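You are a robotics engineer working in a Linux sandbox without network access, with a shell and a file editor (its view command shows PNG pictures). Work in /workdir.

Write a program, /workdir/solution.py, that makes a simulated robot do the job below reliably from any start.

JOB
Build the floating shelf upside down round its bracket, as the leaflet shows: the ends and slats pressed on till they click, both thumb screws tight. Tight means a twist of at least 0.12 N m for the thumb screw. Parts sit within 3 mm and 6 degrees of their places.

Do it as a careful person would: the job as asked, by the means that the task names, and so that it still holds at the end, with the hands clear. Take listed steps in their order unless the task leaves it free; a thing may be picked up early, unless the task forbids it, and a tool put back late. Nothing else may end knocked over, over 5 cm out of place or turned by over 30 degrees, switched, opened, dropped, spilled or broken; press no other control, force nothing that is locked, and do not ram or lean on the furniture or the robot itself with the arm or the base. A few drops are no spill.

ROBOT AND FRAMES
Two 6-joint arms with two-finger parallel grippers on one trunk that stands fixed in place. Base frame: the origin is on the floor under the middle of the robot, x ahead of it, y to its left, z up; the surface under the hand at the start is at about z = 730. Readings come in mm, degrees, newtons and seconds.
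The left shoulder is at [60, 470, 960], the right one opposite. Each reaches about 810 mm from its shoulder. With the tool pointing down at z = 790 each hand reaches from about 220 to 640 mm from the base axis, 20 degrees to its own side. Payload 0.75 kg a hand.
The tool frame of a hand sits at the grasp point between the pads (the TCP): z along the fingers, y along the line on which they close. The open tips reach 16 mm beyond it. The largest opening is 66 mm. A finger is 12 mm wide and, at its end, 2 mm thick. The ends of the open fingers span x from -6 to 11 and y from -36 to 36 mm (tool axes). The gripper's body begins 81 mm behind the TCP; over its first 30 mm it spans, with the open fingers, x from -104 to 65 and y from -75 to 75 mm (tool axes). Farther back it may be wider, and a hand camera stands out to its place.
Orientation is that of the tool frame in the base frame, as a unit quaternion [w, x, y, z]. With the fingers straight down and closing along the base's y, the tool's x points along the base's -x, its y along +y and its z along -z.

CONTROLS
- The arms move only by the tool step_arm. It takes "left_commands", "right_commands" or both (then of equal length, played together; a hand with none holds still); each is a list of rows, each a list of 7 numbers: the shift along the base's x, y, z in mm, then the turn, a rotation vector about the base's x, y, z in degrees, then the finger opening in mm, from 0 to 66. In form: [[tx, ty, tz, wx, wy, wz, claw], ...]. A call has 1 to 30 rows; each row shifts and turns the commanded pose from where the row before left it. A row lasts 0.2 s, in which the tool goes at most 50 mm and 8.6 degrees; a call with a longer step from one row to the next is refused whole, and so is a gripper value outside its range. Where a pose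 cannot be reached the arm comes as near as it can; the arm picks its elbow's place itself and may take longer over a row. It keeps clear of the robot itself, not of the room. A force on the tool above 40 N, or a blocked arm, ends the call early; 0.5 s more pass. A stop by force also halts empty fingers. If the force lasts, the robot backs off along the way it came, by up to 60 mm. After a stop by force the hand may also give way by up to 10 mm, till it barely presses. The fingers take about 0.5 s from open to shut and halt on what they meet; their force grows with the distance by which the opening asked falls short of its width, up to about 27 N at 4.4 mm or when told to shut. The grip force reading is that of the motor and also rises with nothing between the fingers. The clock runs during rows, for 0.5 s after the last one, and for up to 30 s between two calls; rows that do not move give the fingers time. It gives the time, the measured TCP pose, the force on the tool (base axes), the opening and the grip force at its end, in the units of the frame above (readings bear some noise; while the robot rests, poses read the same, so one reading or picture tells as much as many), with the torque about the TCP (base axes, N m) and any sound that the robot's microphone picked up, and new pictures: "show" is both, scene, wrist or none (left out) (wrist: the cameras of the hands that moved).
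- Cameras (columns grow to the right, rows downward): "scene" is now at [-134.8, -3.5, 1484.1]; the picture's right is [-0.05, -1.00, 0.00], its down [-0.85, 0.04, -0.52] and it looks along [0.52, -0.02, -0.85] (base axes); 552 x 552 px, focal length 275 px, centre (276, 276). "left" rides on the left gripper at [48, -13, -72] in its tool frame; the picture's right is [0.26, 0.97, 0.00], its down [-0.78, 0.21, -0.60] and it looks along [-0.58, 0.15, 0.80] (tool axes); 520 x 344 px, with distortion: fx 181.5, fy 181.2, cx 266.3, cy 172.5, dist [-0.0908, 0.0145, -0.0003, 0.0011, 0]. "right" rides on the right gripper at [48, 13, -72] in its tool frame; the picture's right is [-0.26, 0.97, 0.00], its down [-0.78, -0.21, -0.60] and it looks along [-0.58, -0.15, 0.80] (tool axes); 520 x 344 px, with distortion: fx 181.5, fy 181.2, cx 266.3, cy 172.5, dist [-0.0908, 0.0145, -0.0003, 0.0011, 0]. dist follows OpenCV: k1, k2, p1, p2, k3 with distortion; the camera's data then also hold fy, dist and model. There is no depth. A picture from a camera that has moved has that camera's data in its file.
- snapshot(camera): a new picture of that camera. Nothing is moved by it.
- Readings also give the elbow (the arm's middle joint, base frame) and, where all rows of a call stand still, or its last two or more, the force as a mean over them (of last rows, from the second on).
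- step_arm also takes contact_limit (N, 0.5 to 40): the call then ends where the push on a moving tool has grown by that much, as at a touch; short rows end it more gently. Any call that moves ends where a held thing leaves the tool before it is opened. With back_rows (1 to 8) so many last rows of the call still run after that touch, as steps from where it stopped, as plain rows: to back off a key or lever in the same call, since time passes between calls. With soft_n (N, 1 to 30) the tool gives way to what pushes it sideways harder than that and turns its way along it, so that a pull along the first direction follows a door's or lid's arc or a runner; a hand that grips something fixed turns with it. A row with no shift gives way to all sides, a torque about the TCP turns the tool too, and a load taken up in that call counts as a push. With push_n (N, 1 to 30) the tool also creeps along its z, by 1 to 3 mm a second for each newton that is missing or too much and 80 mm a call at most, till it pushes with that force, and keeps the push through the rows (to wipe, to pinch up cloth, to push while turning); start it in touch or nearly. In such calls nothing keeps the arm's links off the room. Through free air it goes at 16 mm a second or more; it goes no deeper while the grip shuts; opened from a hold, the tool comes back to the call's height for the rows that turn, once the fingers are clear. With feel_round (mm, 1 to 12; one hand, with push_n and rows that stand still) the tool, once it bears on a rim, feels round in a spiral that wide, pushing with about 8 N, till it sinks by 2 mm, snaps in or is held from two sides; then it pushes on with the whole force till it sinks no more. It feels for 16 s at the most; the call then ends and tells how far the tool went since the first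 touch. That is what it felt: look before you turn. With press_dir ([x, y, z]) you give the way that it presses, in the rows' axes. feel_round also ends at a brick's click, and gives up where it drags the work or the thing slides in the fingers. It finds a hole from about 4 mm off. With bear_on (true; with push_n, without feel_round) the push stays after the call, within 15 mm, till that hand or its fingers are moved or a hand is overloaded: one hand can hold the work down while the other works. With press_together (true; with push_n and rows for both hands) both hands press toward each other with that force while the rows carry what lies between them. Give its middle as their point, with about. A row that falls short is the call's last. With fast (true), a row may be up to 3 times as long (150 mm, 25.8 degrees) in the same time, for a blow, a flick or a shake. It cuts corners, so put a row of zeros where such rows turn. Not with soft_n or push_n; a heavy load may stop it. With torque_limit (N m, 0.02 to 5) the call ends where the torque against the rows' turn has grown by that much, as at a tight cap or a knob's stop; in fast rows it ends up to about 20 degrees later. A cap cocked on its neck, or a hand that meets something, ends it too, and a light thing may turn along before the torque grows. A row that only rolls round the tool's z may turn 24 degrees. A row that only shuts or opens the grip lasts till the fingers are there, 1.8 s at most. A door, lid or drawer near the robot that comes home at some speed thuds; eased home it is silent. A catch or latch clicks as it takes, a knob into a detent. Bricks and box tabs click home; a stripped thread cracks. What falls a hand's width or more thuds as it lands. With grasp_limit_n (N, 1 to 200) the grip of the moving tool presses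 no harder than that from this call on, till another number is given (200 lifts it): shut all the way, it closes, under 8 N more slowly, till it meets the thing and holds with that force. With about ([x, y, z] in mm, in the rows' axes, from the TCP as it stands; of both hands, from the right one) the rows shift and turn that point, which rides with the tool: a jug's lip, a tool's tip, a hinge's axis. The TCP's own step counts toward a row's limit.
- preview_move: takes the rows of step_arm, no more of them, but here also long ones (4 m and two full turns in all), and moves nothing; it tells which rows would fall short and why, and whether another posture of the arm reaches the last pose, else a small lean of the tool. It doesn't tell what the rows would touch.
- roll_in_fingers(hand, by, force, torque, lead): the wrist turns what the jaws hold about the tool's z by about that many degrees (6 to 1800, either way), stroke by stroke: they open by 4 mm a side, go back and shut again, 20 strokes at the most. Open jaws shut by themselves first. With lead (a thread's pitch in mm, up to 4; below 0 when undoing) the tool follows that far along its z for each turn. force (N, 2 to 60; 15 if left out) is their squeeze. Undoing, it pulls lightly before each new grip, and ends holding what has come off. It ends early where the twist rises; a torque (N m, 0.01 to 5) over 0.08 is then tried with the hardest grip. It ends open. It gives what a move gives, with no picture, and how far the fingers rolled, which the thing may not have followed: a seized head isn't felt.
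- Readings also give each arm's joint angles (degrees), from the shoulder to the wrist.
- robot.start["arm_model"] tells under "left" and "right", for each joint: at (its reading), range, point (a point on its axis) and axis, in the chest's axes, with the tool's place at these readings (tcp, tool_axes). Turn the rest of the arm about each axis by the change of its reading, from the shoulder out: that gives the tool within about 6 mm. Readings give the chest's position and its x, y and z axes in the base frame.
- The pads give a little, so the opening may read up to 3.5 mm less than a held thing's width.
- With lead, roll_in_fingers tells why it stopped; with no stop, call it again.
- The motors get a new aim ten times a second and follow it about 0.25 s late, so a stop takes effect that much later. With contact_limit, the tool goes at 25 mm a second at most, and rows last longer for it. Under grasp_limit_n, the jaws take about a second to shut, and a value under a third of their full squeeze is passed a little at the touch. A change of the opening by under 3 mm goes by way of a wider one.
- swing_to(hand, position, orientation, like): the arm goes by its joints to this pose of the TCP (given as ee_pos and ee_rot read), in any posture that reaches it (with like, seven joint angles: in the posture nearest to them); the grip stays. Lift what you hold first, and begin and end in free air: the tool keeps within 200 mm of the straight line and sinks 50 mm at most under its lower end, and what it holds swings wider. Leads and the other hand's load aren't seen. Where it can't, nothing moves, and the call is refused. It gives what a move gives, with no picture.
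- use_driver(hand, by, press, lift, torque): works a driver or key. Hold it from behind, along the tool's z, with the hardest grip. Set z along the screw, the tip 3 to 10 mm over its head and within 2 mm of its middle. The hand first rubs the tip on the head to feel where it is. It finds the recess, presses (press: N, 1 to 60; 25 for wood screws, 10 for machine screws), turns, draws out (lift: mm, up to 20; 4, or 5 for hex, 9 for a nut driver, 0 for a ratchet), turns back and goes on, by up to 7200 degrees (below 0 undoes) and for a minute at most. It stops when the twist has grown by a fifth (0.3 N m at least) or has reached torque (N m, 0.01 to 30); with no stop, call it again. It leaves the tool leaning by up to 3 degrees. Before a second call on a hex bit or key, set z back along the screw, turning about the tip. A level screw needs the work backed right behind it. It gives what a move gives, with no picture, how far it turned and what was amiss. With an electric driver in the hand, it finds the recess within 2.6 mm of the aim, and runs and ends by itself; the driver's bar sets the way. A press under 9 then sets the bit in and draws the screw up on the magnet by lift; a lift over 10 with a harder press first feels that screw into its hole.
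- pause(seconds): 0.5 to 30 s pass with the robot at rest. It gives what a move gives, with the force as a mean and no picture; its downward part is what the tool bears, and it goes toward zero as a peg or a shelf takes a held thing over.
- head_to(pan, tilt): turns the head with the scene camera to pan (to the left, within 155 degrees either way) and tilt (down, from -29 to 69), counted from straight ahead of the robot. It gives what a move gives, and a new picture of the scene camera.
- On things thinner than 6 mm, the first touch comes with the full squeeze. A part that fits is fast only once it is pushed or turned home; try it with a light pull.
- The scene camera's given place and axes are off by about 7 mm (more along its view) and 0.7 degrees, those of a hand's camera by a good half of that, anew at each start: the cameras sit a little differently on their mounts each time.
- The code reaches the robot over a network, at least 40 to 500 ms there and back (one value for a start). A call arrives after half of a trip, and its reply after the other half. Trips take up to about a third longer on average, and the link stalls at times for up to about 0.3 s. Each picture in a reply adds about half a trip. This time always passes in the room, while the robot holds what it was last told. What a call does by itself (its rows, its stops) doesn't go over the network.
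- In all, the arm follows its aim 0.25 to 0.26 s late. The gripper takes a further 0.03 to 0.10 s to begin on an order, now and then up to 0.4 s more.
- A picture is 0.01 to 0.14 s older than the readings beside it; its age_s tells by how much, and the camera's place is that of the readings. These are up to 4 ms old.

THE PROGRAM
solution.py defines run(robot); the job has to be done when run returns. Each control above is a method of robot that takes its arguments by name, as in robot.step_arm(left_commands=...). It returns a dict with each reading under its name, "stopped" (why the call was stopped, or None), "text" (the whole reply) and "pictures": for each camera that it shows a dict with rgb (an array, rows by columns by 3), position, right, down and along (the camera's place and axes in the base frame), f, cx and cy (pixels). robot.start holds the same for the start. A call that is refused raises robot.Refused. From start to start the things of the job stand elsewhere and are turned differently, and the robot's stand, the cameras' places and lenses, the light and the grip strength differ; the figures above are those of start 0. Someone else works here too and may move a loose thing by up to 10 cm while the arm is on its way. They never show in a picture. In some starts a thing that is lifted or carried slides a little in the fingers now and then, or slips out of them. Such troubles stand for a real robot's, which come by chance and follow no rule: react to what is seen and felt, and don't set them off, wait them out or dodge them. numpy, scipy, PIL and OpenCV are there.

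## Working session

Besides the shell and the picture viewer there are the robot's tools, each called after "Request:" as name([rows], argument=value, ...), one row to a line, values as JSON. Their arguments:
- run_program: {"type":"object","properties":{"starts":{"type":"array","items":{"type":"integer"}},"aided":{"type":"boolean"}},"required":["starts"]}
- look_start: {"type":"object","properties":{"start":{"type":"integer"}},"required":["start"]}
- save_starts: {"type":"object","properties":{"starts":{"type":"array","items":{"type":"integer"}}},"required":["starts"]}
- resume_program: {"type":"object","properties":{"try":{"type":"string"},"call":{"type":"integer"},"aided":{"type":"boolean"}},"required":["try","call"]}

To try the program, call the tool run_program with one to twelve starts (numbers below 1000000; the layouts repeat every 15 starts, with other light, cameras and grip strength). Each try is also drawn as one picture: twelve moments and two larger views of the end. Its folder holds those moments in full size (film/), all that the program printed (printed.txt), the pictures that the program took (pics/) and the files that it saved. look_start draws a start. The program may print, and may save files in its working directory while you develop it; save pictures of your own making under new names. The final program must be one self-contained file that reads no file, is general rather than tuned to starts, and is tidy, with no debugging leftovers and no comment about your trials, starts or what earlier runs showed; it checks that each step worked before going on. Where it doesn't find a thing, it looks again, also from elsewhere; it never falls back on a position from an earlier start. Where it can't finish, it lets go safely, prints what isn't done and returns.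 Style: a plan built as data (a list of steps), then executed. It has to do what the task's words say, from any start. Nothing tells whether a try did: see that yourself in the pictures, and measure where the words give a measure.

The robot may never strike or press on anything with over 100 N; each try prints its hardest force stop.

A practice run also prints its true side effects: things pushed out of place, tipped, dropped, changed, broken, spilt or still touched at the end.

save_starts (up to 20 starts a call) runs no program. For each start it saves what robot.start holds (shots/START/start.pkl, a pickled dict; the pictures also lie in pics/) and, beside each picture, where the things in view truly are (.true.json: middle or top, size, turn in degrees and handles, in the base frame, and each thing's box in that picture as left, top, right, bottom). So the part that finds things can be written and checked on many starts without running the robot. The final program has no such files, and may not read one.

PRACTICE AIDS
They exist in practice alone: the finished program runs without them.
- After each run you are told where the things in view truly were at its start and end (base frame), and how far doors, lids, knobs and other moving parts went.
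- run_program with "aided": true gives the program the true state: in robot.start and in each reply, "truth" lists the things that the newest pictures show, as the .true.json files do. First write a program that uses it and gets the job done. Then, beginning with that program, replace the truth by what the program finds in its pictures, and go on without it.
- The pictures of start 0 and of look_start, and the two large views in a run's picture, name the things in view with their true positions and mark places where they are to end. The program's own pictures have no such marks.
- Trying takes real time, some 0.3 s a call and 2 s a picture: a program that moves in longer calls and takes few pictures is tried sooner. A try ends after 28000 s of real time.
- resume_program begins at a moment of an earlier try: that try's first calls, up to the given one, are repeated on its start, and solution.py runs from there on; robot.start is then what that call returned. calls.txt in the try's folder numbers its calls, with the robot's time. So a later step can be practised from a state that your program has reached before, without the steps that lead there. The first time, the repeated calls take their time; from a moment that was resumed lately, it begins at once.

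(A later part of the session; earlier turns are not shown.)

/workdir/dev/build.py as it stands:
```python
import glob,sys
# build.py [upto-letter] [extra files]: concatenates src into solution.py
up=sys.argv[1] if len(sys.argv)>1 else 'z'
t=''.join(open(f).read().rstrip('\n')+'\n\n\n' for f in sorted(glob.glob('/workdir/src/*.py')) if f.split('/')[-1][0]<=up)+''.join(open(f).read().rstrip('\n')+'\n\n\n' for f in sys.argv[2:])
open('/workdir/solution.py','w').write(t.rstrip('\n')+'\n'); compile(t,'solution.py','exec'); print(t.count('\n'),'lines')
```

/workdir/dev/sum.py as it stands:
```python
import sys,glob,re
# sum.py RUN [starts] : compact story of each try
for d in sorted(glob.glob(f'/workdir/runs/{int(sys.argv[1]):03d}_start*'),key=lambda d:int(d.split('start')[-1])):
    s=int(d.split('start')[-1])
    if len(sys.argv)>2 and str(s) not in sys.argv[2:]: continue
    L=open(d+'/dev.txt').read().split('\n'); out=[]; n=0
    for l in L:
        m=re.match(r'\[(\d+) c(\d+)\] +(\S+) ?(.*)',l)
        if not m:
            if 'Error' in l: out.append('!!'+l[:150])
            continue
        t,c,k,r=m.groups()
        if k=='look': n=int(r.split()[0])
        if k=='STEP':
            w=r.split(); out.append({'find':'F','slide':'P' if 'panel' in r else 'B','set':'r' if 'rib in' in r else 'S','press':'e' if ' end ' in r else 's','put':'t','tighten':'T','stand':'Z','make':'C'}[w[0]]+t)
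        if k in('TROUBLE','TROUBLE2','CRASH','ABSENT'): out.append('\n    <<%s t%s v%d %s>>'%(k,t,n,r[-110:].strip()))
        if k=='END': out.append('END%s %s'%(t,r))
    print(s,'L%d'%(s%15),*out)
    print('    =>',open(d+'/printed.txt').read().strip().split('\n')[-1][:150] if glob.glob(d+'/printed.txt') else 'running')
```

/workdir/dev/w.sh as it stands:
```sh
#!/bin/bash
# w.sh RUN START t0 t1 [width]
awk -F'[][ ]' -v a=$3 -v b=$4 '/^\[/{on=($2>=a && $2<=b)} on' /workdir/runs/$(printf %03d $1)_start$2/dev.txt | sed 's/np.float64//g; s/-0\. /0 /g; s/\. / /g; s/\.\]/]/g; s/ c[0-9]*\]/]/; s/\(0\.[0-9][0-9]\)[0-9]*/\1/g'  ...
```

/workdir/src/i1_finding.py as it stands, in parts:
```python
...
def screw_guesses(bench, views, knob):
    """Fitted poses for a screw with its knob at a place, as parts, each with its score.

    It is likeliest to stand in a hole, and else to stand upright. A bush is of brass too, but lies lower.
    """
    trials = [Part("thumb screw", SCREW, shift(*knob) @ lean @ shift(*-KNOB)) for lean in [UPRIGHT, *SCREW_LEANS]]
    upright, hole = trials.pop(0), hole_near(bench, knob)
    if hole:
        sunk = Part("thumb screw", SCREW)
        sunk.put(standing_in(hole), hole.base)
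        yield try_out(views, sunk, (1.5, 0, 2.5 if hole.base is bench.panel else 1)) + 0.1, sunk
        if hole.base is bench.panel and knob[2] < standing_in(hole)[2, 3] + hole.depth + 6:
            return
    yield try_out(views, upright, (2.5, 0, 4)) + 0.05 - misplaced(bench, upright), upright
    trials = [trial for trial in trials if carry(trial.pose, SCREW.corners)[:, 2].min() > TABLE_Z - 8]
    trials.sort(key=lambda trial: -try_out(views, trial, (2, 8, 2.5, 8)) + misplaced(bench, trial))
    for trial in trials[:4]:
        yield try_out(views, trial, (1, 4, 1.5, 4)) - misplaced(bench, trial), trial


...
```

View /workdir/pics/a.png

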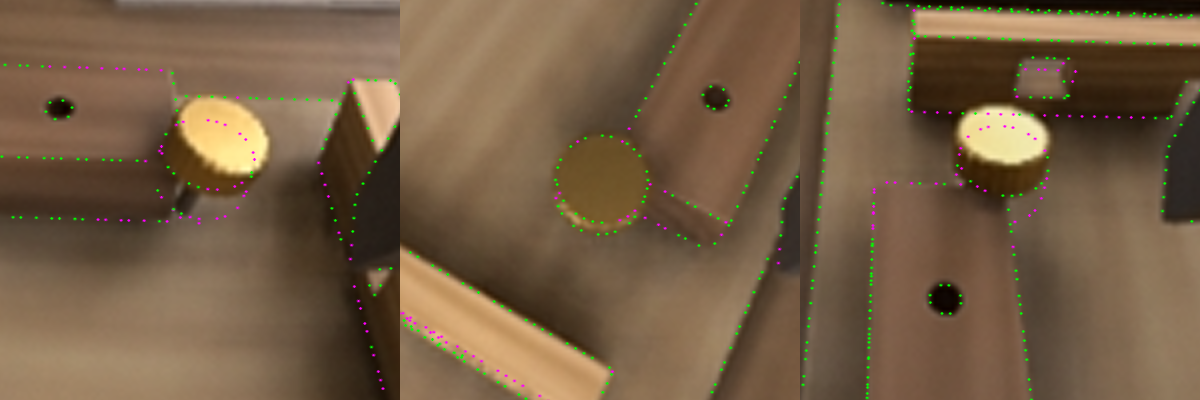

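```bash
cd /workdir; export OMP_NUM_THREADS=1 OPENBLAS_NUM_THREADS=1; sed -i 's/trial, (2, 8, 2.5, 8))/trial, (2, 8, 5, 8))/; s/upright, (2.5, 0, 4))/upright, (2.5, 0, 6))/' src/i1_finding.py; sed -i 's/if old<0.39 and .panel. not in l: continue/if old<0.43: continue/' dev/scr.py;  (timeout 550 python dev/scr.py 44 56 59 19 45 1014 51 1008 38 > /tmp/s1.txt 2>&1 &) ; timeout 550 python dev/scr.py 43 $(ls -d runs/043_start* | sed 's/.*start//') ; sleep 10; cat /tmp/s1.txt
```

```text
37 31 [648. 243. 754.] old 0.54 [(0.31, 0), (0.55, 42), (0.52, 35), (0.49, 55)] E [-2.  6. -1.] 42
37 37 [645. 240. 754.] old 0.6 [(0.23, 0), (0.59, 30), (0.58, 29), (0.57, 37)] E [-4.  4. -2.] 42
41 22 [568. 204. 772.] old 0.67 [(0.71, 0), (0.68, 0), (0.61, 4), (0.6, 6)] E [-2.  7.  0.] 0
41 34 [621. 261. 766.] old 0.56 [(0.41, 0), (0.59, 167), (0.5, 23), (0.49, 23)] E [-16.   7.  19.] 180
41 117 [648. 261. 736.] old 0.59 [(0.38, 0), (0.65, 176), (0.43, 133), (0.39, 72)] E [-0.  6.  1.] 180
41 179 [583. 194. 814.] old 0.48 [(0.21, 0), (0.27, 58), (0.22, 19), (0.21, 22)] E [ 3.  1. 51.] 0
41 182 [621. 197. 736.] old 0.62 [(0.38, 0), (0.56, 167), (0.45, 49), (0.42, 121)] E [-1.  8.  2.] 180
43 28 [593. 155. 766.] old 0.64 [(0.68, 0), (0.64, 4), (0.64, 0), (0.64, 3)] E [-10.   6.   1.] 0
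43 31 [628. 305. 766.] old 0.58 [(0.62, 0), (0.58, 5), (0.58, 3), (0.58, 4)] E [-10.   7.  -1.] 0
46 25 [407. 227. 766.] old 0.7 [(0.73, 0), (0.7, 6), (0.7, 3), (0.68, 2)] E [-8. -4.  1.] 0
46 28 [504. 432. 766.] old 0.7 [(0.74, 0), (0.69, 2), (0.7, 2), (0.7, 2)] E [-10.  -6.  -1.] 0
47 25 [605. 289. 772.] old 0.73 [(0.77, 0), (0.71, 0), (0.66, 10), (0.67, 10)] E [-14.  -6.  -0.] 0
47 28 [470. 102. 760.] old 0.75 [(0.78, 0), (0.74, 2), (0.71, 4), (0.72, 1)] E [-16.  -5.   1.] 0
48 22 [436. 191. 766.] old 0.66 [(0.69, 0), (0.66, 5), (0.65, 7), (0.65, 5)] E [-14.  12.  -0.] 0
48 25 [636. 253. 754.] old 0.59 [(0.25, 0), (0.59, 37), (0.57, 39), (0.57, 38)] E [-14.  14.  -1.] 42
50 22 [486. 406. 748.] old 0.74 [(0.23, 0), (0.73, 42), (0.72, 42), (0.71, 42)] E [17.  7. -0.] 42
50 25 [673. 201. 754.] old 0.65 [(0.68, 0), (0.64, 7), (0.64, 8), (0.64, 8)] E [16.  3.  3.] 0
55 22 [333. 149. 766.] old 0.64 [(0.69, 0), (0.65, 5), (0.65, 6), (0.64, 2)] E [4. 2. 1.] 0
55 23 [703. 372. 778.] old 0.43 [(0.37, 0), (0.37, 8), (0.36, 24), (0.36, 4)] E [ 8.  1. 16.] 180
55 29 [700. 372. 736.] old 0.58 [(0.36, 0), (0.57, 177), (0.45, 66), (0.42, 63)] E [ 6. -1.  0.] 180
```

```bash
sleep 45; cat /tmp/s1.txt; pgrep -f scr.py
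```

```text
56 28 [554. 180. 772.] old 0.66 [(0.69, 0), (0.69, 0), (0.65, 5), (0.65, 5)] E [-13. -16.   1.] 0
56 84 [ 661. -195.  748.] old 0.44 [(0.36, 0), (0.43, 87), (0.43, 86), (0.42, 82)] E [ 100. -397.   -2.] 0
56 122 [636. 235. 736.] old 0.68 [(0.41, 0), (0.68, 178), (0.36, 83), (0.24, 130)] E [-13. -18.   1.] 180
59 22 [384. 106. 766.] old 0.78 [(0.81, 0), (0.77, 5), (0.77, 3), (0.76, 6)] E [-17. -10.   0.] 0
59 28 [536. 201. 760.] old 0.73 [(0.41, 0), (0.76, 13), (0.75, 12), (0.73, 12)] E [-16. -10.   0.] 11
19 22 [516. 229. 766.] old 0.7 [(0.76, 0), (0.69, 8), (0.7, 9), (0.68, 6)] E [-5.  3.  1.] 0
19 25 [654. 244. 754.] old 0.61 [(0.66, 0), (0.62, 4), (0.6, 4), (0.6, 4)] E [-3.  0.  1.] 0
19 197 [508. 202. 748.] old 0.59 [(0.25, 0), (0.6, 97), (0.46, 73), (0.47, 47)] E [-6.  3.  0.] 96
45 25 [441. 347. 766.] old 0.7 [(0.74, 0), (0.68, 4), (0.69, 4), (0.7, 6)] E [ 6. -2. -0.] 0
45 28 [418. -38. 766.] old 0.75 [(0.77, 0), (0.74, 2), (0.74, 8), (0.73, 5)] E [ 2. -3.  0.] 0
1014 22 [594. 186. 760.] old 0.68 [(0.68, 0), (0.65, 2), (0.61, 6), (0.64, 1)] E [-13.   3.   0.] 0
1014 25 [594. 186. 760.] old 0.68 [(0.66, 0), (0.67, 5), (0.64, 2), (0.65, 4)] E [-12.   3.  -0.] 0
1014 165 [ 385. -165.  814.] old 0.44 [(0.74, 0), (0.71, 2), (0.71, 2), (0.68, 5)] E [-15.   2.  -1.] 0
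1014 193 [ 384. -161.  808.] old 0.44 [(0.78, 0), (0.75, 4), (0.75, 3), (0.78, 4)] E [-15.   2.  -0.] 0
1014 245 [ 387. -165.  814.] old 0.47 [(0.51, 0), (0.77, 0), (0.76, 4), (0.74, 5)] E [-15.   2.  -1.] 0
1014 292 [423.  43. 796.] old 0.72 [(0.18, 0), (0.72, 94), (0.72, 94), (0.55, 85)] E [-15.   2.   0.] 96
51 25 [484. 294. 766.] old 0.69 [(0.73, 0), (0.69, 4), (0.68, 5), (0.69, 3)] E [ 5. -1. -1.] 0
51 28 [549. 239. 766.] old 0.68 [(0.7, 0), (0.67, 4), (0.67, 4), (0.66, 5)] E [ 4. -3. -0.] 0
1008 22 [431. 186. 766.] old 0.7 [(0.71, 0), (0.69, 5), (0.69, 7), (0.69, 6)] E [-21.   6.   0.] 0
1008 25 [631. 244. 754.] old 0.66 [(0.48, 0), (0.67, 38), (0.65, 39), (0.6, 43)] E [-19.   5.  -1.] 42
1008 283 [440.  98. 802.] old 0.74 [(0.78, 0), (0.73, 0), (0.69, 3), (0.7, 1)] E [-21.   6.  -1.] 0
1008 304 [441.  44. 796.] old 0.74 [(0.49, 0), (0.74, 178), (0.48, 4), (0.49, 4)] E [-22.   6.  -1.] 180
38 22 [653. 171. 766.] old 0.77 [(0.79, 0), (0.77, 4), (0.77, 5), (0.77, 5)] E [12. -8. -1.] 6
38 25 [460. -84. 766.] old 0.73 [(0.79, 0), (0.74, 5), (0.73, 4), (0.74, 4)] E [10. -6. -1.] 0
38 153 [ 755. -284.  754.] old 0.45 [(0.3, 0), (0.43, 84), (0.4, 46), (0.39, 52)] E [ 315. -216.    5.] 0
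38 606 [ 793. -401.  736.] old 0.43 [(0.14, 0), (0.42, 92), (0.39, 95), (0.43, 109)] E [ 342. -111.  -36.] 0
38 813 [ 748. -284.  760.] old 0.43 [(0.34, 0), (0.41, 41), (0.41, 37), (0.39, 33)] E [302.  10. -35.] 0
38 900 [ 780. -404.  748.] old 0.43 [(0.16, 0), (0.43, 104), (0.43, 88), (0.41, 54)] E [ 326. -117.  -37.] 0
```

```bash
cd /workdir; python dev/build.py z dev/hooks.py
```

```text
2899 lines
```

Request:
run_program(starts=[61,62,63,65,69,70,72,2001,2002,2003,2008], aided=true)

```text
start 61: the program ran to its end; ended at 1248 s after 790 calls; force stops 0; side effects: none; picture: runs/045_start61/film.png
truly, at the start (base frame, mm): notched rib middle [415.0, 118.0, 757.0], turned 180.0 degrees; notched rib middle [324.0, 368.0, 757.0], turned -90.0 degrees; notched rib middle [305.0, 402.0, 757.0], turned -91.0 degrees; long spar middle [425.0, 265.0, 755.0], turned 0.0 degrees; wall bracket middle [323.0, 50.0, 754.0], turned -90.0 degrees; shelf end piece middle [318.0, 329.0, 758.0], turned -90.0 degrees; shelf end piece middle [465.0, 395.0, 758.0], turned -88.0 degrees; plain slat middle [425.0, -288.0, 754.0], turned 0.0 degrees; drilled slat middle [425.0, -198.0, 754.0], turned 0.0 degrees; thumb screw middle [414.0, 232.0, 754.0], turned 92.0 degrees; thumb screw middle [513.0, 439.0, 754.0], turned -55.0 degrees; floating shelf parts board middle [425.0, 50.0, 746.0], turned -90.0 degrees; shelf top panel middle [524.0, 50.0, 763.0], turned -90.0 degrees
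truly, at the end (base frame, mm): long spar middle [434.0, 17.0, 765.0], turned 95.0 degrees; wall bracket middle [429.0, 17.0, 764.0], turned -85.0 degrees; shelf end piece middle [448.0, -145.0, 768.0], turned -85.0 degrees; shelf end piece middle [420.0, 180.0, 768.0], turned -85.0 degrees; plain slat middle [462.0, 20.0, 784.0], turned -85.0 degrees; drilled slat middle [406.0, 16.0, 784.0], turned -85.0 degrees; thumb screw middle [397.0, 125.0, 783.0], turned -174.0 degrees; thumb screw middle [415.0, -94.0, 783.0], turned -153.0 degrees; round foot middle [520.0, -445.0, 739.0], turned -90.0 degrees; finial collar middle [520.0, -525.0, 735.0], turned -90.0 degrees; ball bead middle [520.0, -615.0, 744.0], turned -90.0 degrees; spacer ring middle [520.0, -695.0, 734.0], turned -90.0 degrees; candle cup middle [610.0, -525.0, 747.0], turned -90.0 degrees; tapered stem middle [610.0, -445.0, 741.0], turned -90.0 degrees
Could not put the left thumb screw in: the left arm was stopped: stopped in row 9 (left hand): the held thing left the tool; the commanded pose is now the measured one
The shelf is built, and both thumb screws are tight.

start 62: the program ran to its end; ended at 1460 s after 868 calls; force stops 0; side effects: none; picture: runs/045_start62/film.png
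truly, at the start (base frame, mm): notched rib middle [370.0, 270.0, 757.0], turned -87.0 degrees; notched rib middle [374.0, 318.0, 757.0], turned -90.0 degrees; notched rib middle [378.0, 366.0, 757.0], turned -93.0 degrees; long spar middle [443.0, 221.0, 755.0], turned -178.0 degrees; wall bracket middle [373.0, 0.0, 754.0], turned -90.0 degrees; shelf end piece middle [515.0, 285.0, 758.0], turned -92.0 degrees; shelf end piece middle [555.0, 358.0, 758.0], turned 32.0 degrees; plain slat middle [475.0, -338.0, 754.0], turned 0.0 degrees; drilled slat middle [475.0, -248.0, 754.0], turned 0.0 degrees; thumb screw middle [484.0, 104.0, 754.0], turned -85.0 degrees; thumb screw middle [619.0, 295.0, 758.0], turned -90.0 degrees; floating shelf parts board middle [475.0, 0.0, 746.0], turned -90.0 degrees; shelf top panel middle [574.0, 0.0, 763.0], turned -90.0 degrees
truly, at the end (base frame, mm): long spar middle [480.0, -21.0, 765.0], turned -89.0 degrees; wall bracket middle [476.0, -22.0, 764.0], turned -89.0 degrees; shelf end piece middle [484.0, -184.0, 768.0], turned 91.0 degrees; shelf end piece middle [477.0, 141.0, 768.0], turned 91.0 degrees; plain slat middle [508.0, -21.0, 784.0], turned -89.0 degrees; drilled slat middle [452.0, -22.0, 784.0], turned -89.0 degrees; thumb screw middle [455.0, -132.0, 783.0], turned -65.0 degrees; thumb screw middle [450.0, 88.0, 783.0], turned -7.0 degrees; round foot middle [570.0, -495.0, 739.0], turned -90.0 degrees; finial collar middle [570.0, -575.0, 735.0], turned -90.0 degrees; ball bead middle [570.0, -665.0, 744.0], turned -90.0 degrees; spacer ring middle [570.0, -745.0, 734.0], turned -90.0 degrees; tapered stem middle [660.0, -495.0, 741.0], turned -90.0 degrees; candle cup middle [660.0, -575.0, 747.0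], turned -90.0 degrees
The shelf is built, and both thumb screws are tight.

start 63: the program ran to its end; ended at 1253 s after 752 calls; force stops 0; side effects: none; picture: runs/045_start63/film.png
truly, at the start (base frame, mm): notched rib middle [370.0, 270.0, 757.0], turned -87.0 degrees; notched rib middle [466.0, 103.0, 757.0], turned 16.0 degrees; notched rib middle [409.0, 355.0, 757.0], turned 148.0 degrees; long spar middle [451.0, 219.0, 755.0], turned 180.0 degrees; wall bracket middle [373.0, 0.0, 754.0], turned -90.0 degrees; shelf end piece middle [515.0, 285.0, 758.0], turned -92.0 degrees; shelf end piece middle [555.0, 369.0, 758.0], turned 36.0 degrees; plain slat middle [475.0, -338.0, 754.0], turned 0.0 degrees; drilled slat middle [475.0, -248.0, 754.0], turned 0.0 degrees; thumb screw middle [450.0, 179.0, 754.0], turned 173.0 degrees; thumb screw middle [659.0, 239.0, 743.0], turned 8.0 degrees; floating shelf parts board middle [475.0, 0.0, 746.0], turned -90.0 degrees; shelf top panel middle [574.0, 0.0, 763.0], turned -90.0 degrees
truly, at the end (base frame, mm): long spar middle [477.0, -27.0, 765.0], turned -89.0 degrees; wall bracket middle [473.0, -27.0, 764.0], turned -89.0 degrees; shelf end piece middle [479.0, -190.0, 768.0], turned 91.0 degrees; shelf end piece middle [475.0, 136.0, 768.0], turned 91.0 degrees; plain slat middle [505.0, -26.0, 784.0], turned -89.0 degrees; drilled slat middle [449.0, -27.0, 784.0], turned -89.0 degrees; thumb screw middle [451.0, -137.0, 783.0], turned -48.0 degrees; thumb screw middle [448.0, 83.0, 783.0], turned -73.0 degrees; round foot middle [570.0, -495.0, 739.0], turned -90.0 degrees; finial collar middle [570.0, -575.0, 735.0], turned -90.0 degrees; ball bead middle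 [570.0, -665.0, 744.0], turned -90.0 degrees; tapered stem middle [660.0, -495.0, 741.0], turned -90.0 degrees
The shelf is built, and both thumb screws are tight.

start 65: the program ran to its end; ended at 1452 s after 830 calls; force stops 0; side effects: none; picture: runs/045_start65/film.png
truly, at the start (base frame, mm): notched rib middle [474.0, 41.0, 757.0], turned -162.0 degrees; notched rib middle [280.0, 69.0, 736.0], turned -119.0 degrees; notched rib middle [391.0, 353.0, 757.0], turned 86.0 degrees; long spar middle [475.0, 215.0, 755.0], turned 0.0 degrees; wall bracket middle [373.0, 0.0, 754.0], turned -90.0 degrees; shelf end piece middle [515.0, 285.0, 758.0], turned -92.0 degrees; shelf end piece middle [515.0, 345.0, 758.0], turned -88.0 degrees; plain slat middle [475.0, -338.0, 754.0], turned 0.0 degrees; drilled slat middle [475.0, -248.0, 754.0], turned 0.0 degrees; thumb screw middle [465.0, 405.0, 743.0], turned -159.0 degrees; thumb screw middle [656.0, 198.0, 745.0], turned 4.0 degrees; floating shelf parts board middle [475.0, 0.0, 746.0], turned -90.0 degrees; shelf top panel middle [574.0, 0.0, 763.0], turned -90.0 degrees
truly, at the end (base frame, mm): long spar middle [473.0, -31.0, 765.0], turned -86.0 degrees; wall bracket middle [469.0, -31.0, 764.0], turned -86.0 degrees; shelf end piece middle [485.0, -193.0, 768.0], turned 94.0 degrees; shelf end piece middle [462.0, 132.0, 768.0], turned -86.0 degrees; plain slat middle [501.0, -29.0, 784.0], turned -86.0 degrees; drilled slat middle [446.0, -33.0, 784.0], turned -86.0 degrees; thumb screw middle [438.0, 77.0, 783.0], turned 169.0 degrees; round foot middle [570.0, -495.0, 739.0], turned -90.0 degrees; finial collar middle [570.0, -575.0, 735.0], turned -90.0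 degrees; ball bead middle [570.0, -665.0, 744.0], turned -90.0 degrees; tapered stem middle [660.0, -495.0, 741.0], turned -90.0 degrees; spacer ring middle [570.0, -745.0, 734.0], turned -90.0 degrees; candle cup middle [660.0, -575.0, 747.0], turned -90.0 degrees
The shelf is built, and both thumb screws are tight.

start 69: the program ran to its end; ended at 1343 s after 873 calls; force stops 0; side effects: none; picture: runs/045_start69/film.png
truly, at the start (base frame, mm): notched rib middle [311.0, 85.0, 757.0], turned 92.0 degrees; notched rib middle [324.0, 218.0, 757.0], turned -90.0 degrees; notched rib middle [555.0, 297.0, 757.0], turned 93.0 degrees; long spar middle [425.0, 115.0, 755.0], turned 0.0 degrees; wall bracket middle [323.0, -100.0, 754.0], turned -90.0 degrees; shelf end piece middle [415.0, -144.0, 758.0], turned -157.0 degrees; shelf end piece middle [474.0, 195.0, 758.0], turned -76.0 degrees; plain slat middle [425.0, -438.0, 754.0], turned 0.0 degrees; drilled slat middle [425.0, -348.0, 754.0], turned 0.0 degrees; thumb screw middle [609.0, 181.0, 745.0], turned 46.0 degrees; thumb screw middle [604.0, 126.0, 745.0], turned 119.0 degrees; floating shelf parts board middle [425.0, -100.0, 746.0], turned -90.0 degrees; shelf top panel middle [524.0, -100.0, 763.0], turned -90.0 degrees
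truly, at the end (base frame, mm): wall bracket middle [424.0, -148.0, 764.0], turned -86.0 degrees; shelf end piece middle [417.0, 14.0, 768.0], turned -86.0 degrees; plain slat middle [456.0, -147.0, 784.0], turned -86.0 degrees; drilled slat middle [400.0, -151.0, 784.0], turned 94.0 degrees; thumb screw middle [392.0, -41.0, 783.0], turned 98.0 degrees; round foot middle [520.0, -595.0, 739.0], turned -90.0 degrees; finial collar middle [520.0, -675.0, 735.0], turned -90.0 degrees; tapered stem middle [610.0, -595.0, 741.0], turned -90.0 degrees; shelf top panel middle [432.0, -149.0, 763.0], turned -86.0 degrees; candle cup middle [610.0, -675.0, 747.0], turned -90.0 degrees
Could not find the parts: not found: rib
The shelf is built, and both thumb screws are tight.

start 70: the program ran to its end; ended at 1795 s after 880 calls; force stops 1, the hardest at 40 N; side effects: none; picture: runs/045_start70/film.png
truly, at the start (base frame, mm): notched rib middle [370.0, 270.0, 757.0], turned -87.0 degrees; notched rib middle [349.0, 185.0, 757.0], turned 91.0 degrees; notched rib middle [378.0, 366.0, 757.0], turned -93.0 degrees; long spar middle [475.0, 215.0, 755.0], turned 0.0 degrees; wall bracket middle [441.0, -4.0, 751.0], turned -90.0 degrees; shelf end piece middle [490.0, 253.0, 758.0], turned -102.0 degrees; shelf end piece middle [515.0, 345.0, 758.0], turned -88.0 degrees; plain slat middle [475.0, -338.0, 754.0], turned 0.0 degrees; drilled slat middle [475.0, -248.0, 754.0], turned 0.0 degrees; thumb screw middle [696.0, 369.0, 745.0], turned 42.0 degrees; thumb screw middle [329.0, 146.0, 754.0], turned -98.0 degrees; floating shelf parts board middle [475.0, 0.0, 746.0], turned -90.0 degrees; shelf top panel middle [574.0, 0.0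, 763.0], turned -90.0 degrees
truly, at the end (base frame, mm): wall bracket middle [482.0, -16.0, 764.0], turned -97.0 degrees; shelf end piece middle [467.0, -179.0, 768.0], turned 83.0 degrees; shelf end piece middle [504.0, 145.0, 768.0], turned -97.0 degrees; plain slat middle [513.0, -20.0, 784.0], turned -97.0 degrees; drilled slat middle [458.0, -14.0, 784.0], turned -97.0 degrees; thumb screw middle [445.0, -123.0, 783.0], turned 35.0 degrees; thumb screw middle [470.0, 95.0, 783.0], turned 99.0 degrees; round foot middle [570.0, -495.0, 739.0], turned -90.0 degrees; finial collar middle [570.0, -575.0, 735.0], turned -90.0 degrees; ball bead middle [570.0, -665.0, 744.0], turned -90.0 degrees
Could not set the drilled slat on its dowels: the right arm was stopped: stopped in row 8 (right hand): the held thing left the tool; the commanded pose is now the measured one
Could not set the drilled slat on its dowels: the right arm was stopped: stopped in row 5 (right hand): the force on the tool passed its limit at 40 N (the readings are from after the stop); the commanded pose is now the measured one
The shelf is built, and both thumb screws are tight.

start 72: the program ran to its end; ended at 1504 s after 872 calls; force stops 0; side effects: none; picture: runs/045_start72/film.png
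truly, at the start (base frame, mm): notched rib middle [370.0, 220.0, 757.0], turned -87.0 degrees; notched rib middle [374.0, 268.0, 757.0], turned -90.0 degrees; notched rib middle [378.0, 316.0, 757.0], turned -93.0 degrees; long spar middle [475.0, 165.0, 755.0], turned 0.0 degrees; wall bracket middle [373.0, -50.0, 754.0], turned -90.0 degrees; shelf end piece middle [515.0, 235.0, 758.0], turned -92.0 degrees; shelf end piece middle [515.0, 295.0, 758.0], turned -88.0 degrees; plain slat middle [475.0, -388.0, 754.0], turned 0.0 degrees; drilled slat middle [475.0, -298.0, 754.0], turned 0.0 degrees; thumb screw middle [500.0, 348.0, 754.0], turned 158.0 degrees; thumb screw middle [576.0, 342.0, 754.0], turned -126.0 degrees; floating shelf parts board middle [475.0, -50.0, 746.0], turned -90.0 degrees; shelf top panel middle [574.0, -50.0, 763.0], turned -90.0 degrees
truly, at the end (base frame, mm): wall bracket middle [485.0, -32.0, 764.0], turned -97.0 degrees; shelf end piece middle [468.0, -195.0, 768.0], turned 83.0 degrees; shelf end piece middle [511.0, 129.0, 768.0], turned -97.0 degrees; plain slat middle [517.0, -37.0, 784.0], turned -98.0 degrees; drilled slat middle [462.0, -29.0, 784.0], turned -98.0 degrees; thumb screw middle [447.0, -138.0, 783.0], turned -77.0 degrees; thumb screw middle [476.0, 80.0, 783.0], turned -124.0 degrees; round foot middle [570.0, -545.0, 739.0], turned -90.0 degrees; finial collar middle [570.0, -625.0, 735.0], turned -90.0 degrees; ball bead middle [570.0, -715.0, 744.0], turned -90.0 degrees; tapered stem middle [660.0, -545.0, 741.0], turned -90.0 degrees
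The shelf is built, and both thumb screws are tight.

start 2001: the program ran to its end; ended at 2201 s after 1062 calls; force stops 2, the hardest at 41 N; side effects: none; picture: runs/045_start2001/film.png
truly, at the start (base frame, mm): notched rib middle [370.0, 170.0, 757.0], turned -87.0 degrees; notched rib middle [305.0, 268.0, 757.0], turned -7.0 degrees; notched rib middle [378.0, 266.0, 757.0], turned -93.0 degrees; long spar middle [475.0, 115.0, 755.0], turned 0.0 degrees; wall bracket middle [373.0, -100.0, 754.0], turned -90.0 degrees; shelf end piece middle [567.0, 298.0, 758.0], turned -89.0 degrees; shelf end piece middle [494.0, 187.0, 758.0], turned 80.0 degrees; plain slat middle [475.0, -438.0, 754.0], turned 0.0 degrees; drilled slat middle [475.0, -348.0, 754.0], turned 0.0 degrees; thumb screw middle [479.0, 294.0, 754.0], turned -11.0 degrees; thumb screw middle [545.0, 241.0, 754.0], turned 87.0 degrees; floating shelf parts board middle [475.0, -100.0, 746.0], turned -90.0 degrees; shelf top panel middle [574.0, -100.0, 763.0], turned -90.0 degrees
truly, at the end (base frame, mm): long spar middle [500.0, -62.0, 765.0], turned -90.0 degrees; wall bracket middle [490.0, -61.0, 765.0], turned -93.0 degrees; shelf end piece middle [499.0, 102.0, 768.0], turned -89.0 degrees; shelf end piece middle [502.0, -224.0, 768.0], turned -89.0 degrees; plain slat middle [528.0, -61.0, 784.0], turned -89.0 degrees; drilled slat middle [439.0, -37.0, 783.0], turned -88.0 degrees; thumb screw middle [480.0, 295.0, 754.0], turned -11.0 degrees; thumb screw middle [442.0, -147.0, 782.0], turned -175.0 degrees; round foot middle [570.0, -595.0, 739.0], turned -90.0 degrees; finial collar middle [570.0, -675.0, 735.0], turned -90.0 degrees;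 ball bead middle [570.0, -765.0, 744.0], turned -90.0 degrees; tapered stem middle [660.0, -595.0, 741.0], turned -90.0 degrees
Could not slide the panel within reach of both hands: the right arm was stopped: stopped in row 7 (right hand): the force on the tool passed its limit at 41 N (the readings are from after the stop); the commanded pose is now the measured one
Could not slide the panel within reach of both hands: the right arm was stopped: stopped in row 7 (right hand): the force on the tool passed its limit at 40 N (the readings are from after the stop); the commanded pose is now the measured one
Could not tighten the right thumb screw: the fingers missed the thumb screw
Could not tighten the right thumb screw: the fingers missed the thumb screw
Could not tighten the right thumb screw: the fingers missed the thumb screw
Could not tighten the right thumb screw: the fingers missed the thumb screw
Could not tighten the right thumb screw: the fingers missed the thumb screw
Could not tighten the right thumb screw: the fingers missed the thumb screw
Could not tighten the right thumb screw: the fingers missed the thumb screw
Could not tighten the right thumb screw: the fingers missed the thumb screw
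Not done: tighten the right thumb screw; put the left thumb screw in; tighten the left thumb screw

start 2002: the program ran to its end; ended at 1697 s after 1031 calls; force stops 0; side effects: none; picture: runs/045_start2002/film.png
truly, at the start (base frame, mm): notched rib middle [381.0, 175.0, 757.0], turned 118.0 degrees; notched rib middle [371.0, 240.0, 757.0], turned 89.0 degrees; notched rib middle [404.0, 278.0, 757.0], turned -92.0 degrees; long spar middle [475.0, 115.0, 755.0], turned 0.0 degrees; wall bracket middle [376.0, -70.0, 754.0], turned -93.0 degrees; shelf end piece middle [547.0, 161.0, 758.0], turned 86.0 degrees; shelf end piece middle [515.0, 245.0, 758.0], turned -88.0 degrees; plain slat middle [475.0, -438.0, 754.0], turned 0.0 degrees; drilled slat middle [475.0, -348.0, 754.0], turned 0.0 degrees; thumb screw middle [655.0, 235.0, 743.0], turned 12.0 degrees; thumb screw middle [645.0, 294.0, 754.0], turned 131.0 degrees; floating shelf parts board middle [475.0, -100.0, 746.0], turned -90.0 degrees; shelf top panel middle [574.0, -100.0, 763.0], turned -90.0 degrees
truly, at the end (base frame, mm): notched rib middle [485.0, -133.0, 762.0], turned -94.0 degrees; notched rib middle [489.0, -73.0, 762.0], turned 86.0 degrees; notched rib middle [492.0, -13.0, 763.0], turned 86.0 degrees; long spar middle [489.0, -72.0, 765.0], turned -93.0 degrees; wall bracket middle [473.0, -73.0, 765.0], turned -89.0 degrees; shelf end piece middle [479.0, -236.0, 768.0], turned -94.0 degrees; shelf end piece middle [499.0, 90.0, 768.0], turned -94.0 degrees; plain slat middle [517.0, -75.0, 784.0], turned -94.0 degrees; drilled slat middle [350.0, 124.0, 765.0], turned 135.0 degrees; thumb screw middle [427.0, 47.0, 784.0], turned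 53.0 degrees; thumb screw middle [274.0, 200.0, 745.0], turned 102.0 degrees; round foot middle [570.0, -595.0, 739.0], turned -90.0 degrees; finial collar middle [570.0, -675.0, 735.0], turned -90.0 degrees
Could not tighten the left thumb screw: the fingers missed the thumb screw
Could not tighten the left thumb screw: the fingers missed the thumb screw
Could not tighten the left thumb screw: the fingers missed the thumb screw
Could not tighten the left thumb screw: the fingers missed the thumb screw
Could not tighten the left thumb screw: the fingers missed the thumb screw
Could not tighten the left thumb screw: the fingers missed the thumb screw
Could not tighten the left thumb screw: the fingers missed the thumb screw
Could not tighten the left thumb screw: the fingers missed the thumb screw
Not done: tighten the left thumb screw

start 2003: the program ran to its end; ended at 2039 s after 1190 calls; force stops 0; side effects: none; picture: runs/045_start2003/film.png
truly, at the start (base frame, mm): notched rib middle [464.0, 191.0, 757.0], turned -179.0 degrees; notched rib middle [374.0, 168.0, 757.0], turned -90.0 degrees; notched rib middle [348.0, 247.0, 757.0], turned -103.0 degrees; long spar middle [475.0, 65.0, 755.0], turned 0.0 degrees; wall bracket middle [373.0, -150.0, 754.0], turned -90.0 degrees; shelf end piece middle [494.0, 110.0, 758.0], turned -92.0 degrees; shelf end piece middle [530.0, 214.0, 758.0], turned -35.0 degrees; plain slat middle [475.0, -488.0, 754.0], turned 0.0 degrees; drilled slat middle [475.0, -398.0, 754.0], turned 0.0 degrees; thumb screw middle [451.0, -75.0, 754.0], turned 1.0 degrees; thumb screw middle [639.0, 179.0, 758.0], turned -93.0 degrees; floating shelf parts board middle [475.0, -150.0, 746.0], turned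 -90.0 degrees; shelf top panel middle [574.0, -150.0, 763.0], turned -90.0 degrees
truly, at the end (base frame, mm): wall bracket middle [472.0, -184.0, 764.0], turned -88.0 degrees; shelf end piece middle [472.0, -21.0, 768.0], turned -88.0 degrees; plain slat middle [506.0, -182.0, 784.0], turned 92.0 degrees; drilled slat middle [450.0, -185.0, 784.0], turned -88.0 degrees; thumb screw middle [446.0, -75.0, 783.0], turned 77.0 degrees; thumb screw middle [454.0, -294.0, 783.0], turned 16.0 degrees; round foot middle [570.0, -645.0, 739.0], turned -90.0 degrees; shelf top panel middle [482.0, -183.0, 763.0], turned -88.0 degrees; finial collar middle [570.0, -725.0, 735.0], turned -90.0 degrees
Could not press the plain slat till it clicks: the plain slat did not click
Could not set the plain slat on its dowels: the fingers missed the plain slat
Could not set the plain slat on its dowels: the fingers missed the plain slat
Could not set the plain slat on its dowels: the fingers missed the plain slat
The shelf is built, and both thumb screws are tight.

start 2008: the program ran to its end; ended at 1704 s after 1058 calls; force stops 0; side effects: none; picture: runs/045_start2008/film.png
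truly, at the start (base frame, mm): notched rib middle [304.0, 120.0, 757.0], turned 9.0 degrees; notched rib middle [322.0, 218.0, 757.0], turned 111.0 degrees; notched rib middle [378.0, 266.0, 757.0], turned -93.0 degrees; long spar middle [460.0, 56.0, 755.0], turned -94.0 degrees; wall bracket middle [373.0, -100.0, 754.0], turned -90.0 degrees; shelf end piece middle [525.0, 287.0, 758.0], turned -95.0 degrees; shelf end piece middle [547.0, 207.0, 758.0], turned 72.0 degrees; plain slat middle [475.0, -438.0, 754.0], turned 0.0 degrees; drilled slat middle [475.0, -348.0, 754.0], turned 0.0 degrees; thumb screw middle [605.0, 148.0, 754.0], turned -9.0 degrees; thumb screw middle [638.0, 299.0, 754.0], turned -89.0 degrees; floating shelf parts board middle [475.0, -100.0, 746.0], turned -90.0 degrees
truly, at the end (base frame, mm): long spar middle [491.0, -36.0, 765.0], turned -92.0 degrees; wall bracket middle [487.0, -36.0, 764.0], turned -92.0 degrees; shelf end piece middle [485.0, -199.0, 768.0], turned -92.0 degrees; shelf end piece middle [497.0, 127.0, 768.0], turned 88.0 degrees; plain slat middle [519.0, -37.0, 784.0], turned -92.0 degrees; drilled slat middle [463.0, -35.0, 784.0], turned -92.0 degrees; thumb screw middle [459.0, -145.0, 783.0], turned 37.0 degrees; thumb screw middle [467.0, 75.0, 783.0], turned -11.0 degrees; round foot middle [570.0, -595.0, 739.0], turned -90.0 degrees; finial collar middle [570.0, -675.0, 735.0], turned -90.0 degrees
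Could not find the parts: not found: thumb screw
Could not set the right rib in its groove: the spar is not where it was
The shelf is built, and both thumb screws are tight.
```

```bash
cd /workdir; python dev/sum.py 45 2>&1 | cut -c1-200 | grep -v 'fingers missed the thumb' | head -90; grep -hE 'TWISTED|back out' runs/045_start*/dev.txt | cut -c1-200
```

```text
61 L1 F0 F38 P133 r254 r298 r343 S388 S446 S544 B588 S659 s712 S734 s787 t805 T856 t992 
    <<TROUBLE t1014 v188 opped: stopped in row 9 (left hand): the held thing left the tool; the commanded pose is now the measured one>> C1021 F1038 t1069 T1116 END1248 cpu 131.62
    => The shelf is built, and both thumb screws are tight.
62 L2 F0 F44 P143 r238 r345 r401 S451 S516 S622 B680 S854 s905 S928 s986 t1003 T1057 t1231 T1288 END1459 cpu 128.85
    => The shelf is built, and both thumb screws are tight.
63 L3 F0 F43 P121 r200 r259 r311 S358 S415 S529 B629 S714 s767 S790 s843 t862 T915 t1049 T1112 END1253 cpu 109.36
    => The shelf is built, and both thumb screws are tight.
65 L5 F0 F44 P127 r210 r351 r407 S459 S532 S642 B733 S822 s876 S902 s967 t991 T1045 t1197 T1258 END1451 cpu 123.98
    => The shelf is built, and both thumb screws are tight.
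69 L9 F0 F39 
    <<TROUBLE t134 v28 find the parts not found: rib>> F144 P176 r248 r294 r381 S473 S533 S578 B621 S698 s744 S760 s858 t881 T991 t1120 T1172 END1343 cpu 151.10
    => The shelf is built, and both thumb screws are tight.
70 L10 F0 F51 P173 r259 r388 r452 S509 S579 S698 B757 S857 s916 S942 
    <<TROUBLE t974 v143 pped: stopped in row 8 (right hand): the held thing left the tool; the commanded pose is now the measured one>> C984 F1000 S1017 
    <<TROUBLE t1051 v153 l passed its limit at 40 N (the readings are from after the stop); the commanded pose is now the measured one>> C1066 S1080 s1156 t1279 T1404 t1575 T1637 END1795 cpu 181.03
    => The shelf is built, and both thumb screws are tight.
72 L12 F0 F46 P133 r172 r282 r340 S392 S456 S568 B621 S865 s922 S945 s1000 t1021 T1078 t1231 T1285 END1503 cpu 126.71
    => The shelf is built, and both thumb screws are tight.
2001 L6 F0 F53 P149 r195 r321 r447 S511 S590 S722 B788 P922 S955 P1020 
    <<TROUBLE t1052 v144 l passed its limit at 41 N (the readings are from after the stop); the commanded pose is now the measured one>> C1067 P1082 
    <<TROUBLE t1115 v150 l passed its limit at 40 N (the readings are from after the stop); the commanded pose is now the measured one>> C1130 s1147 S1376 s1444 t1465 T1601 
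    => Not done: tighten the right thumb screw; put the left thumb screw in; tighten the left thumb screw
2002 L7 F0 F39 P166 r204 r299 r394 S444 S500 S606 B653 S728 s774 S821 s870 t895 T997 t1116 T1204 
    => Not done: tighten the left thumb screw
2003 L8 F0 F42 Z123 P176 r264 
    <<ABSENT t364 v66 bracket>> C364 F380 r399 r503 S610 S673 S797 B842 S927 s977 
    <<TROUBLE t1144 v186 press the plain slat till it clicks the plain slat did not click>> C1151 S1164 
    <<TROUBLE t1191 v194 set the plain slat on its dowels the fingers missed the plain slat>> C1198 S1214 
    <<TROUBLE t1240 v201 set the plain slat on its dowels the fingers missed the plain slat>> C1247 S1259 
    <<TROUBLE t1289 v209 set the plain slat on its dowels the fingers missed the plain slat>> C1296 
    <<ABSENT t1309 v212 plain slat>> C1309 F1331 P1349 S1443 s1490 S1507 s1557 t1579 T1690 t1822 T1875 END2038 cpu 235.29
    => The shelf is built, and both thumb screws are tight.
2008 L13 F0 F41 
    <<TROUBLE t196 v40 find the parts not found: thumb screw>> F205 P258 r304 
    <<TROUBLE t318 v63 set the right rib in its groove the spar is not where it was>> C326 F340 
    <<ABSENT t359 v69 thumb screw>> C359 F385 r455 r547 r596 S642 S700 S837 B884 S1128 s1178 S1200 s1251 t1267 T1369 t1499 T1550 END1703 cpu 213.53
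    => The shelf is built, and both thumb screws are tight.
[1559 c761] TWISTED s(480,294,754)y-11t0 s(470,41,789)y21t0 p(507,-67,763)y-87t0
[1563 c762] back out 12 s(480,294,754)y-11t0 s(469,41,789)y32t0 p(506,-67,763)y-87t0
[966 c611] TWISTED s(655,235,743)y12t42 s(466,40,788)y58t0 p(496,-71,763)y-91t0
[969 c612] back out 12 s(655,235,743)y11t42 s(466,39,789)y94t1 p(496,-71,763)y-91t0
[1653 c965] TWISTED s(619,146,758)y23t0 s(470,-69,788)y-135t0 p(497,-180,763)y-93t0
[1657 c966] back out 12 s(619,146,758)y23t0 s(470,-69,789)y-100t1 p(497,-180,763)y-93t0
[958 c638] back out 12 s(609,181,745)y46t0 s(412,-26,791)y178t2 p(443,-137,763)y-91t0
```

```bash
cd /workdir; dev/w.sh 45 2001 1465 1660 200 | cut -c1-200 | head -70
```

```text
[1465]  look 181 r 0.3s [-0.2 0 -0.5 0 0 0] P0.69/186 B0.60/140 panel:0.69/186[0.3 -0.1 0 0 0 -0.3] E[-14.1 2.3 0] t0.0/0
[1465] STEP put the right thumb screw in
[1465] LEG thumb screw 5.64 left Stop [1 0 38 -22 164 3] [455.43 43.85 773] -57.65
[1477]  look 182 l 0.1s [0.2 0.1 0.5 0 0 0] P0.00/0 B0.84/137 thumb screw:0.87/30[0.8 -0.8 0 0 0 0.2] E[-12.6 2.3 0.2] t0.0/0
[1481]  look 183 l 0.1s [-0.2 0 -0.3 0.2 -0.1 -0.1] P0.81/51 B0.87/90 thumb screw:0.69/36[0.3 1 0 0 0 -0.1] E[-12.3 3.3 0.2] t0.0/0
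[1484]  look 184 l 0.1s [-0.1 0 0.4 0.1 -0.1 -0.1] P0.83/14 B0.89/86 thumb screw:0.69/43[-0.2 0.3 0 0 0 -0] E[-12.5 3.6 0.2] t0.0/0
[1491] at thumb screw [-0.89 -0.41 -0.97 0.18 -0.03 0.05]
[1492] width 21.30 33.30
[1495]  look 185 l 0.1s [-0.3 0.1 -0.6 0.1 -0.1 -0] P0.87/14 B0.91/81 thumb screw:0.66/43[0.1 0.4 0.1 0.2 0.4 0] E[-11.7 4.1 0.4] t0.6/1
[1499]  look 186 l 0.3s [0.6 -0.9 0.5 -0.2 0 0.1] P0.70/176 B0.55/238 panel:0.70/176[-1.4 1.4 0 0 0 -0.2] E[-15.6 3.2 0] t0.0/0 thumb screw:0.92/43[0 0.1 -0.1 0.2 0 0] E[-13.9 2.8 -1] t0.8/1
[1503]  look 187 l 0.3s [0.3 -0.2 0.2 -0.2 0 0] P0.72/185 B0.62/240 panel:0.72/185[-0.2 0 0 0 0 -0.1] E[-15.8 3.2 0] t0.0/0 thumb screw:0.93/42[-0.1 0 -0.1 0 0.2 0] E[-14.2 2.9 -0.9] t0.5/0
[1506]  look 188 l 0.3s [0.1 -0.2 0.1 -0.1 0 -0] P0.71/187 B0.62/237 panel:0.71/187[-0.2 -0.1 0 0 0 -0] E[-16 3.1 0] t0.0/0 thumb screw:0.88/41[0 0 0 0 0.1 0] E[-13.7 3.1 -1.5] t0.2/0
[1508] hover [0 0 3] [0.33 -0.53 2.95]
[1511]  bear [0 0] 1.50 [-1 -0.5 -1.7 -0.1 -0.1 0.2] t(480,294,754)y-11t0 t(468,42,802)y29t1
[1513]  bear [0 0] 1.50 [-0.4 -0.3 -4.4 -0.2 0 0.2] t(480,294,754)y-11t0 t(468,42,799)y29t1
[1515]  bear [0 0] 1.50 [-0.2 -0.2 -6 -0.2 0.1 0.2] t(480,294,754)y-11t0 t(468,42,798)y29t1
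[1516]  look 189 l 0.2s [0.1 -0.1 0.3 0 0 0] P0.72/183 B0.60/225 thumb screw:0.92/34[0 -0.1 0 -0.2 0 -0] E[-14.1 2.5 -1.5] t0.3/1
[1522]  bear (0, 0) 1 [1.2 0.8 -15.4 0.2 -0.4 -0.1] t(480,294,754)y-11t0 t(469,41,788)y29t0
[1529]  look 190 l 0.3s [0.3 -0.1 0.2 -0.2 -0.1 0] P0.66/207 B0.71/211 panel:0.66/207[-0.2 -0.2 0 0 0 -0.1] E[-16 2.9 0] t0.0/0
[1529]  look 191 l 0.2s [0 -0.2 -0.2 -0.1 0 -0] P0.68/207 B0.73/210 thumb screw:0.83/41[0 0.1 1.1 0.9 0.7 -0] E[-14.7 3.9 -1.4] t1.1/0
[1529] FINAL thumb screw [0.04 0.11 1.07 0.88 0.67 -0] high 1.28 ((0.82), 41)
[1529] LEG thumb screw 2.02 right Stop [0 -2 38 -127 97 32] [461.29 -174.78 787] 1.83
[1542]  look 192 r 0.2s [0 0.7 0.6 0 -0.2 0.2] P0.62/281 B0.82/296 thumb screw:0.89/25[-0.1 0.4 0.5 1.2 0.5 0.1] E[-14.4 3.2 -1] t2.4/0
[1546]  look 193 r 0.1s [-0.3 0.2 -0.3 0 -0.1 0] P0.83/182 B0.88/120 thumb screw:0.88/35[-0.4 0.4 0.1 0.1 0 0] E[-13.4 3.8 -0.9] t2.5/0
[1549]  look 194 r 0.1s [0.1 -0.1 0.2 -0.1 0 0.1] P0.84/170 B0.84/98 thumb screw:0.86/43[0 0 0.1 0.1 0 0] E[-13.6 4 -0.8] t2.6/0
[1556] at thumb screw [0.17 -1.11 0.75 0.22 0 0.1]
[1557] width 21.00 32.90
[1559] TWISTED s(480,294,754)y-11t0 s(470,41,789)y21t0 p(507,-67,763)y-87t0
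[1563] back out 12 s(480,294,754)y-11t0 s(469,41,789)y32t0 p(506,-67,763)y-87t0
[1566]  look 195 r 0.1s [-0.5 0 -0.5 0 -0.1 0] P0.81/151 B0.90/113 thumb screw:0.70/45[0.2 0.2 0 -0.1 0 0] E[-13.3 3.9 -0.4] t2.1/0
[1570]  look 196 r 0.2s [-0.5 0.9 0 -0.1 0 0.1] P0.85/99 B0.81/222 panel:0.85/99[-0.9 -1.3 0 0 0 0.5] E[-14.8 3.4 0] t0.0/0 thumb screw:0.76/46[0.1 -0.2 0.1 -0.8 -0.1 0] E[-15.7 4 0.8] t1.5/2
[1573]  look 197 r 0.2s [0 0.5 0.4 0 0 0.1] P0.86/100 B0.81/231 panel:0.86/100[-0.2 -0.2 0 0 0 -0] E[-15 3.2 0] t0.0/0 thumb screw:0.81/45[0 -0.2 -0.1 -0.5 -0.1 0] E[-17 3.9 -0] t0.4/1
[1576]  look 198 r 0.3s [0.2 0 0.1 0.1 -0.1 0] P0.86/100 B0.81/232 panel:0.86/100[-0.7 0.1 0 0 0 0.1] E[-15.7 3.3 0] t0.0/0 thumb screw:0.79/44[0 -0.1 -0.1 -0.3 -0.1 -0] E[-16.4 3.7 0.1] t0.6/1
[1579] hover [0 0 3] [1.6 0.24 4.06]
[1581]  bear [0 0] 1.50 [-0.8 -0.4 1.3 0 0.3 -0] t(480,294,754)y-11t0 t(480,-182,804)y66t1
[1583]  bear [0 0] 1.50 [-0.9 -0.2 -1.1 0.1 0.3 0] t(480,294,754)y-11t0 t(479,-182,801)y66t1
[1586]  bear [0 0] 1.50 [-0.6 0.1 -1.5 0.1 0.2 -0.1] t(480,294,754)y-11t0 t(480,-182,801)y66t1
[1588]  bear [0.4 -0.69] 1.50 [-0.8 0 -4.9 0.1 0.3 0.2] t(480,294,754)y-11t0 t(480,-182,797)y66t1
[1589]  look 199 r 0.2s [0 0.6 0.6 0 0 0] P0.88/90 B0.71/229 thumb screw:0.77/35[0.1 -0.2 0 -0.4 -0.1 -0] E[-16.1 4.5 -0.5] t0.3/0
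[1595]  bear (0, 0) 1 [0.8 0.3 -14.4 0.2 -0.1 -0] t(480,294,754)y-11t0 t(481,-182,789)y66t0
[1601]  look 200 r 0.2s [0 0.5 -0.2 0 0.1 -0] P0.86/97 B0.79/260 panel:0.86/97[0.8 1.3 0 0 0 0.1] E[-15.7 5.4 0] t0.0/0
[1601]  look 201 r 0.1s [-0.3 0 -0.1 0 0 -0] P0.85/97 B0.75/261 thumb screw:0.83/42[0 -0.2 0.6 -1.4 -0.5 0] E[-16.6 5.2 -1.9] t1.5/0
[1601] FINAL thumb screw [-0.01 -0.16 0.64 -1.44 -0.49 0] high 0.93 ((0.82), 42)
[1601] STEP tighten the right thumb screw
[1607]  look 202 r 0.2s [-0.9 -0.4 0.4 -0.2 -0.2 0] P0.89/53 B0.73/162 panel:0.89/53[0 -1.6 0 0 0 0] E[-15.9 3 0] t0.0/0
[1607]  look 203 r 0.2s [-0.1 -0.1 0 0 0 0] P0.87/53 B0.74/162 thumb screw:0.77/38[0 0 -0.3 0 0 0] E[-16.6 3.2 -2.1] t0.0/0
[1607] depth 15.63 ((0.77), 38) s(480,294,754)y-11t0 s(481,-182,789)y66t0 p(506,-70,763)y-86t0
[1612]  look 204 r 0.2s [-0.5 -0.1 0.3 -0.1 0 -0] P0.00/0 B0.71/149 panel:0.00/0[0.1 0 0 0 0 -0.1] E[-16 2.9 0] t0.0/0
[1612]  look 205 r 0.3s [-0.3 0 0.1 0 0 0] P0.00/0 B0.71/150 thumb screw:0.67/45[0 0 0.3 0 0 0] E[-16.7 3.2 -1.8] t0.0/0
[1612] depth 15.28 ((0.66), 45) s(480,294,754)y-11t0 s(481,-182,789)y66t0 p(506,-70,763)y-86t0
[1618] grip [-1.12 -0.2 -0.78 0.12 -0.11 -0.04]
[1624] stroke False 159.18 [-0.04 0.12 0.05] 20.90
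[1630]  look 206 r 0.2s [-1.1 -0.1 0.4 0 -0.1 0] P0.00/0 B0.74/142 panel:0.00/0[-0.4 2.4 0 0 0 -0.3] E[-15.7 2.3 0] t0.0/0
[1630]  look 207 r 0.1s [-0.2 -0.2 0.1 -0.1 0 -0] P0.00/0 B0.77/136 thumb screw:0.77/49[0 0 -0.2 0 0 0] E[-16.3 2.8 -1] t0.0/0
[1630] depth 15.48 ((0.77), 49) s(480,294,754)y-11t0 s(479,-179,788)y106t0 p(505,-67,763)y-87t0
[1635] grip [-0.03 0.36 0.19 0 -0.09 -0.3]
[1641]  >> step_arm heard: pop
[1641] stroke False 159.46 [0.12 -0.05 0.02] 21.40
[1647]  look 208 r 0.2s [-0.9 -0.2 0 0 -0.1 0.1] P0.00/0 B0.75/131 panel:0.00/0[-0.6 0.9 0 0 0 -0.5] E[-14.6 3.1 0] t0.0/0
[1647]  look 209 r 0.1s [-0.3 -0.1 0.2 0 0 0] P0.00/0 B0.76/132 thumb screw:0.69/48[0 0 -0.8 0 0 0] E[-17.4 3 -0.8] t0.0/0
[1647] depth 16.27 ((0.68), 48) s(480,294,754)y-11t0 s(478,-178,787)y146t0 p(503,-67,763)y-87t0
[1654] grip [-2.97 -0.71 1.41 -0.02 -0.32 0.16]
[1660] stroke False 159.15 [0.05 -0.11 0.02] 20.90
```

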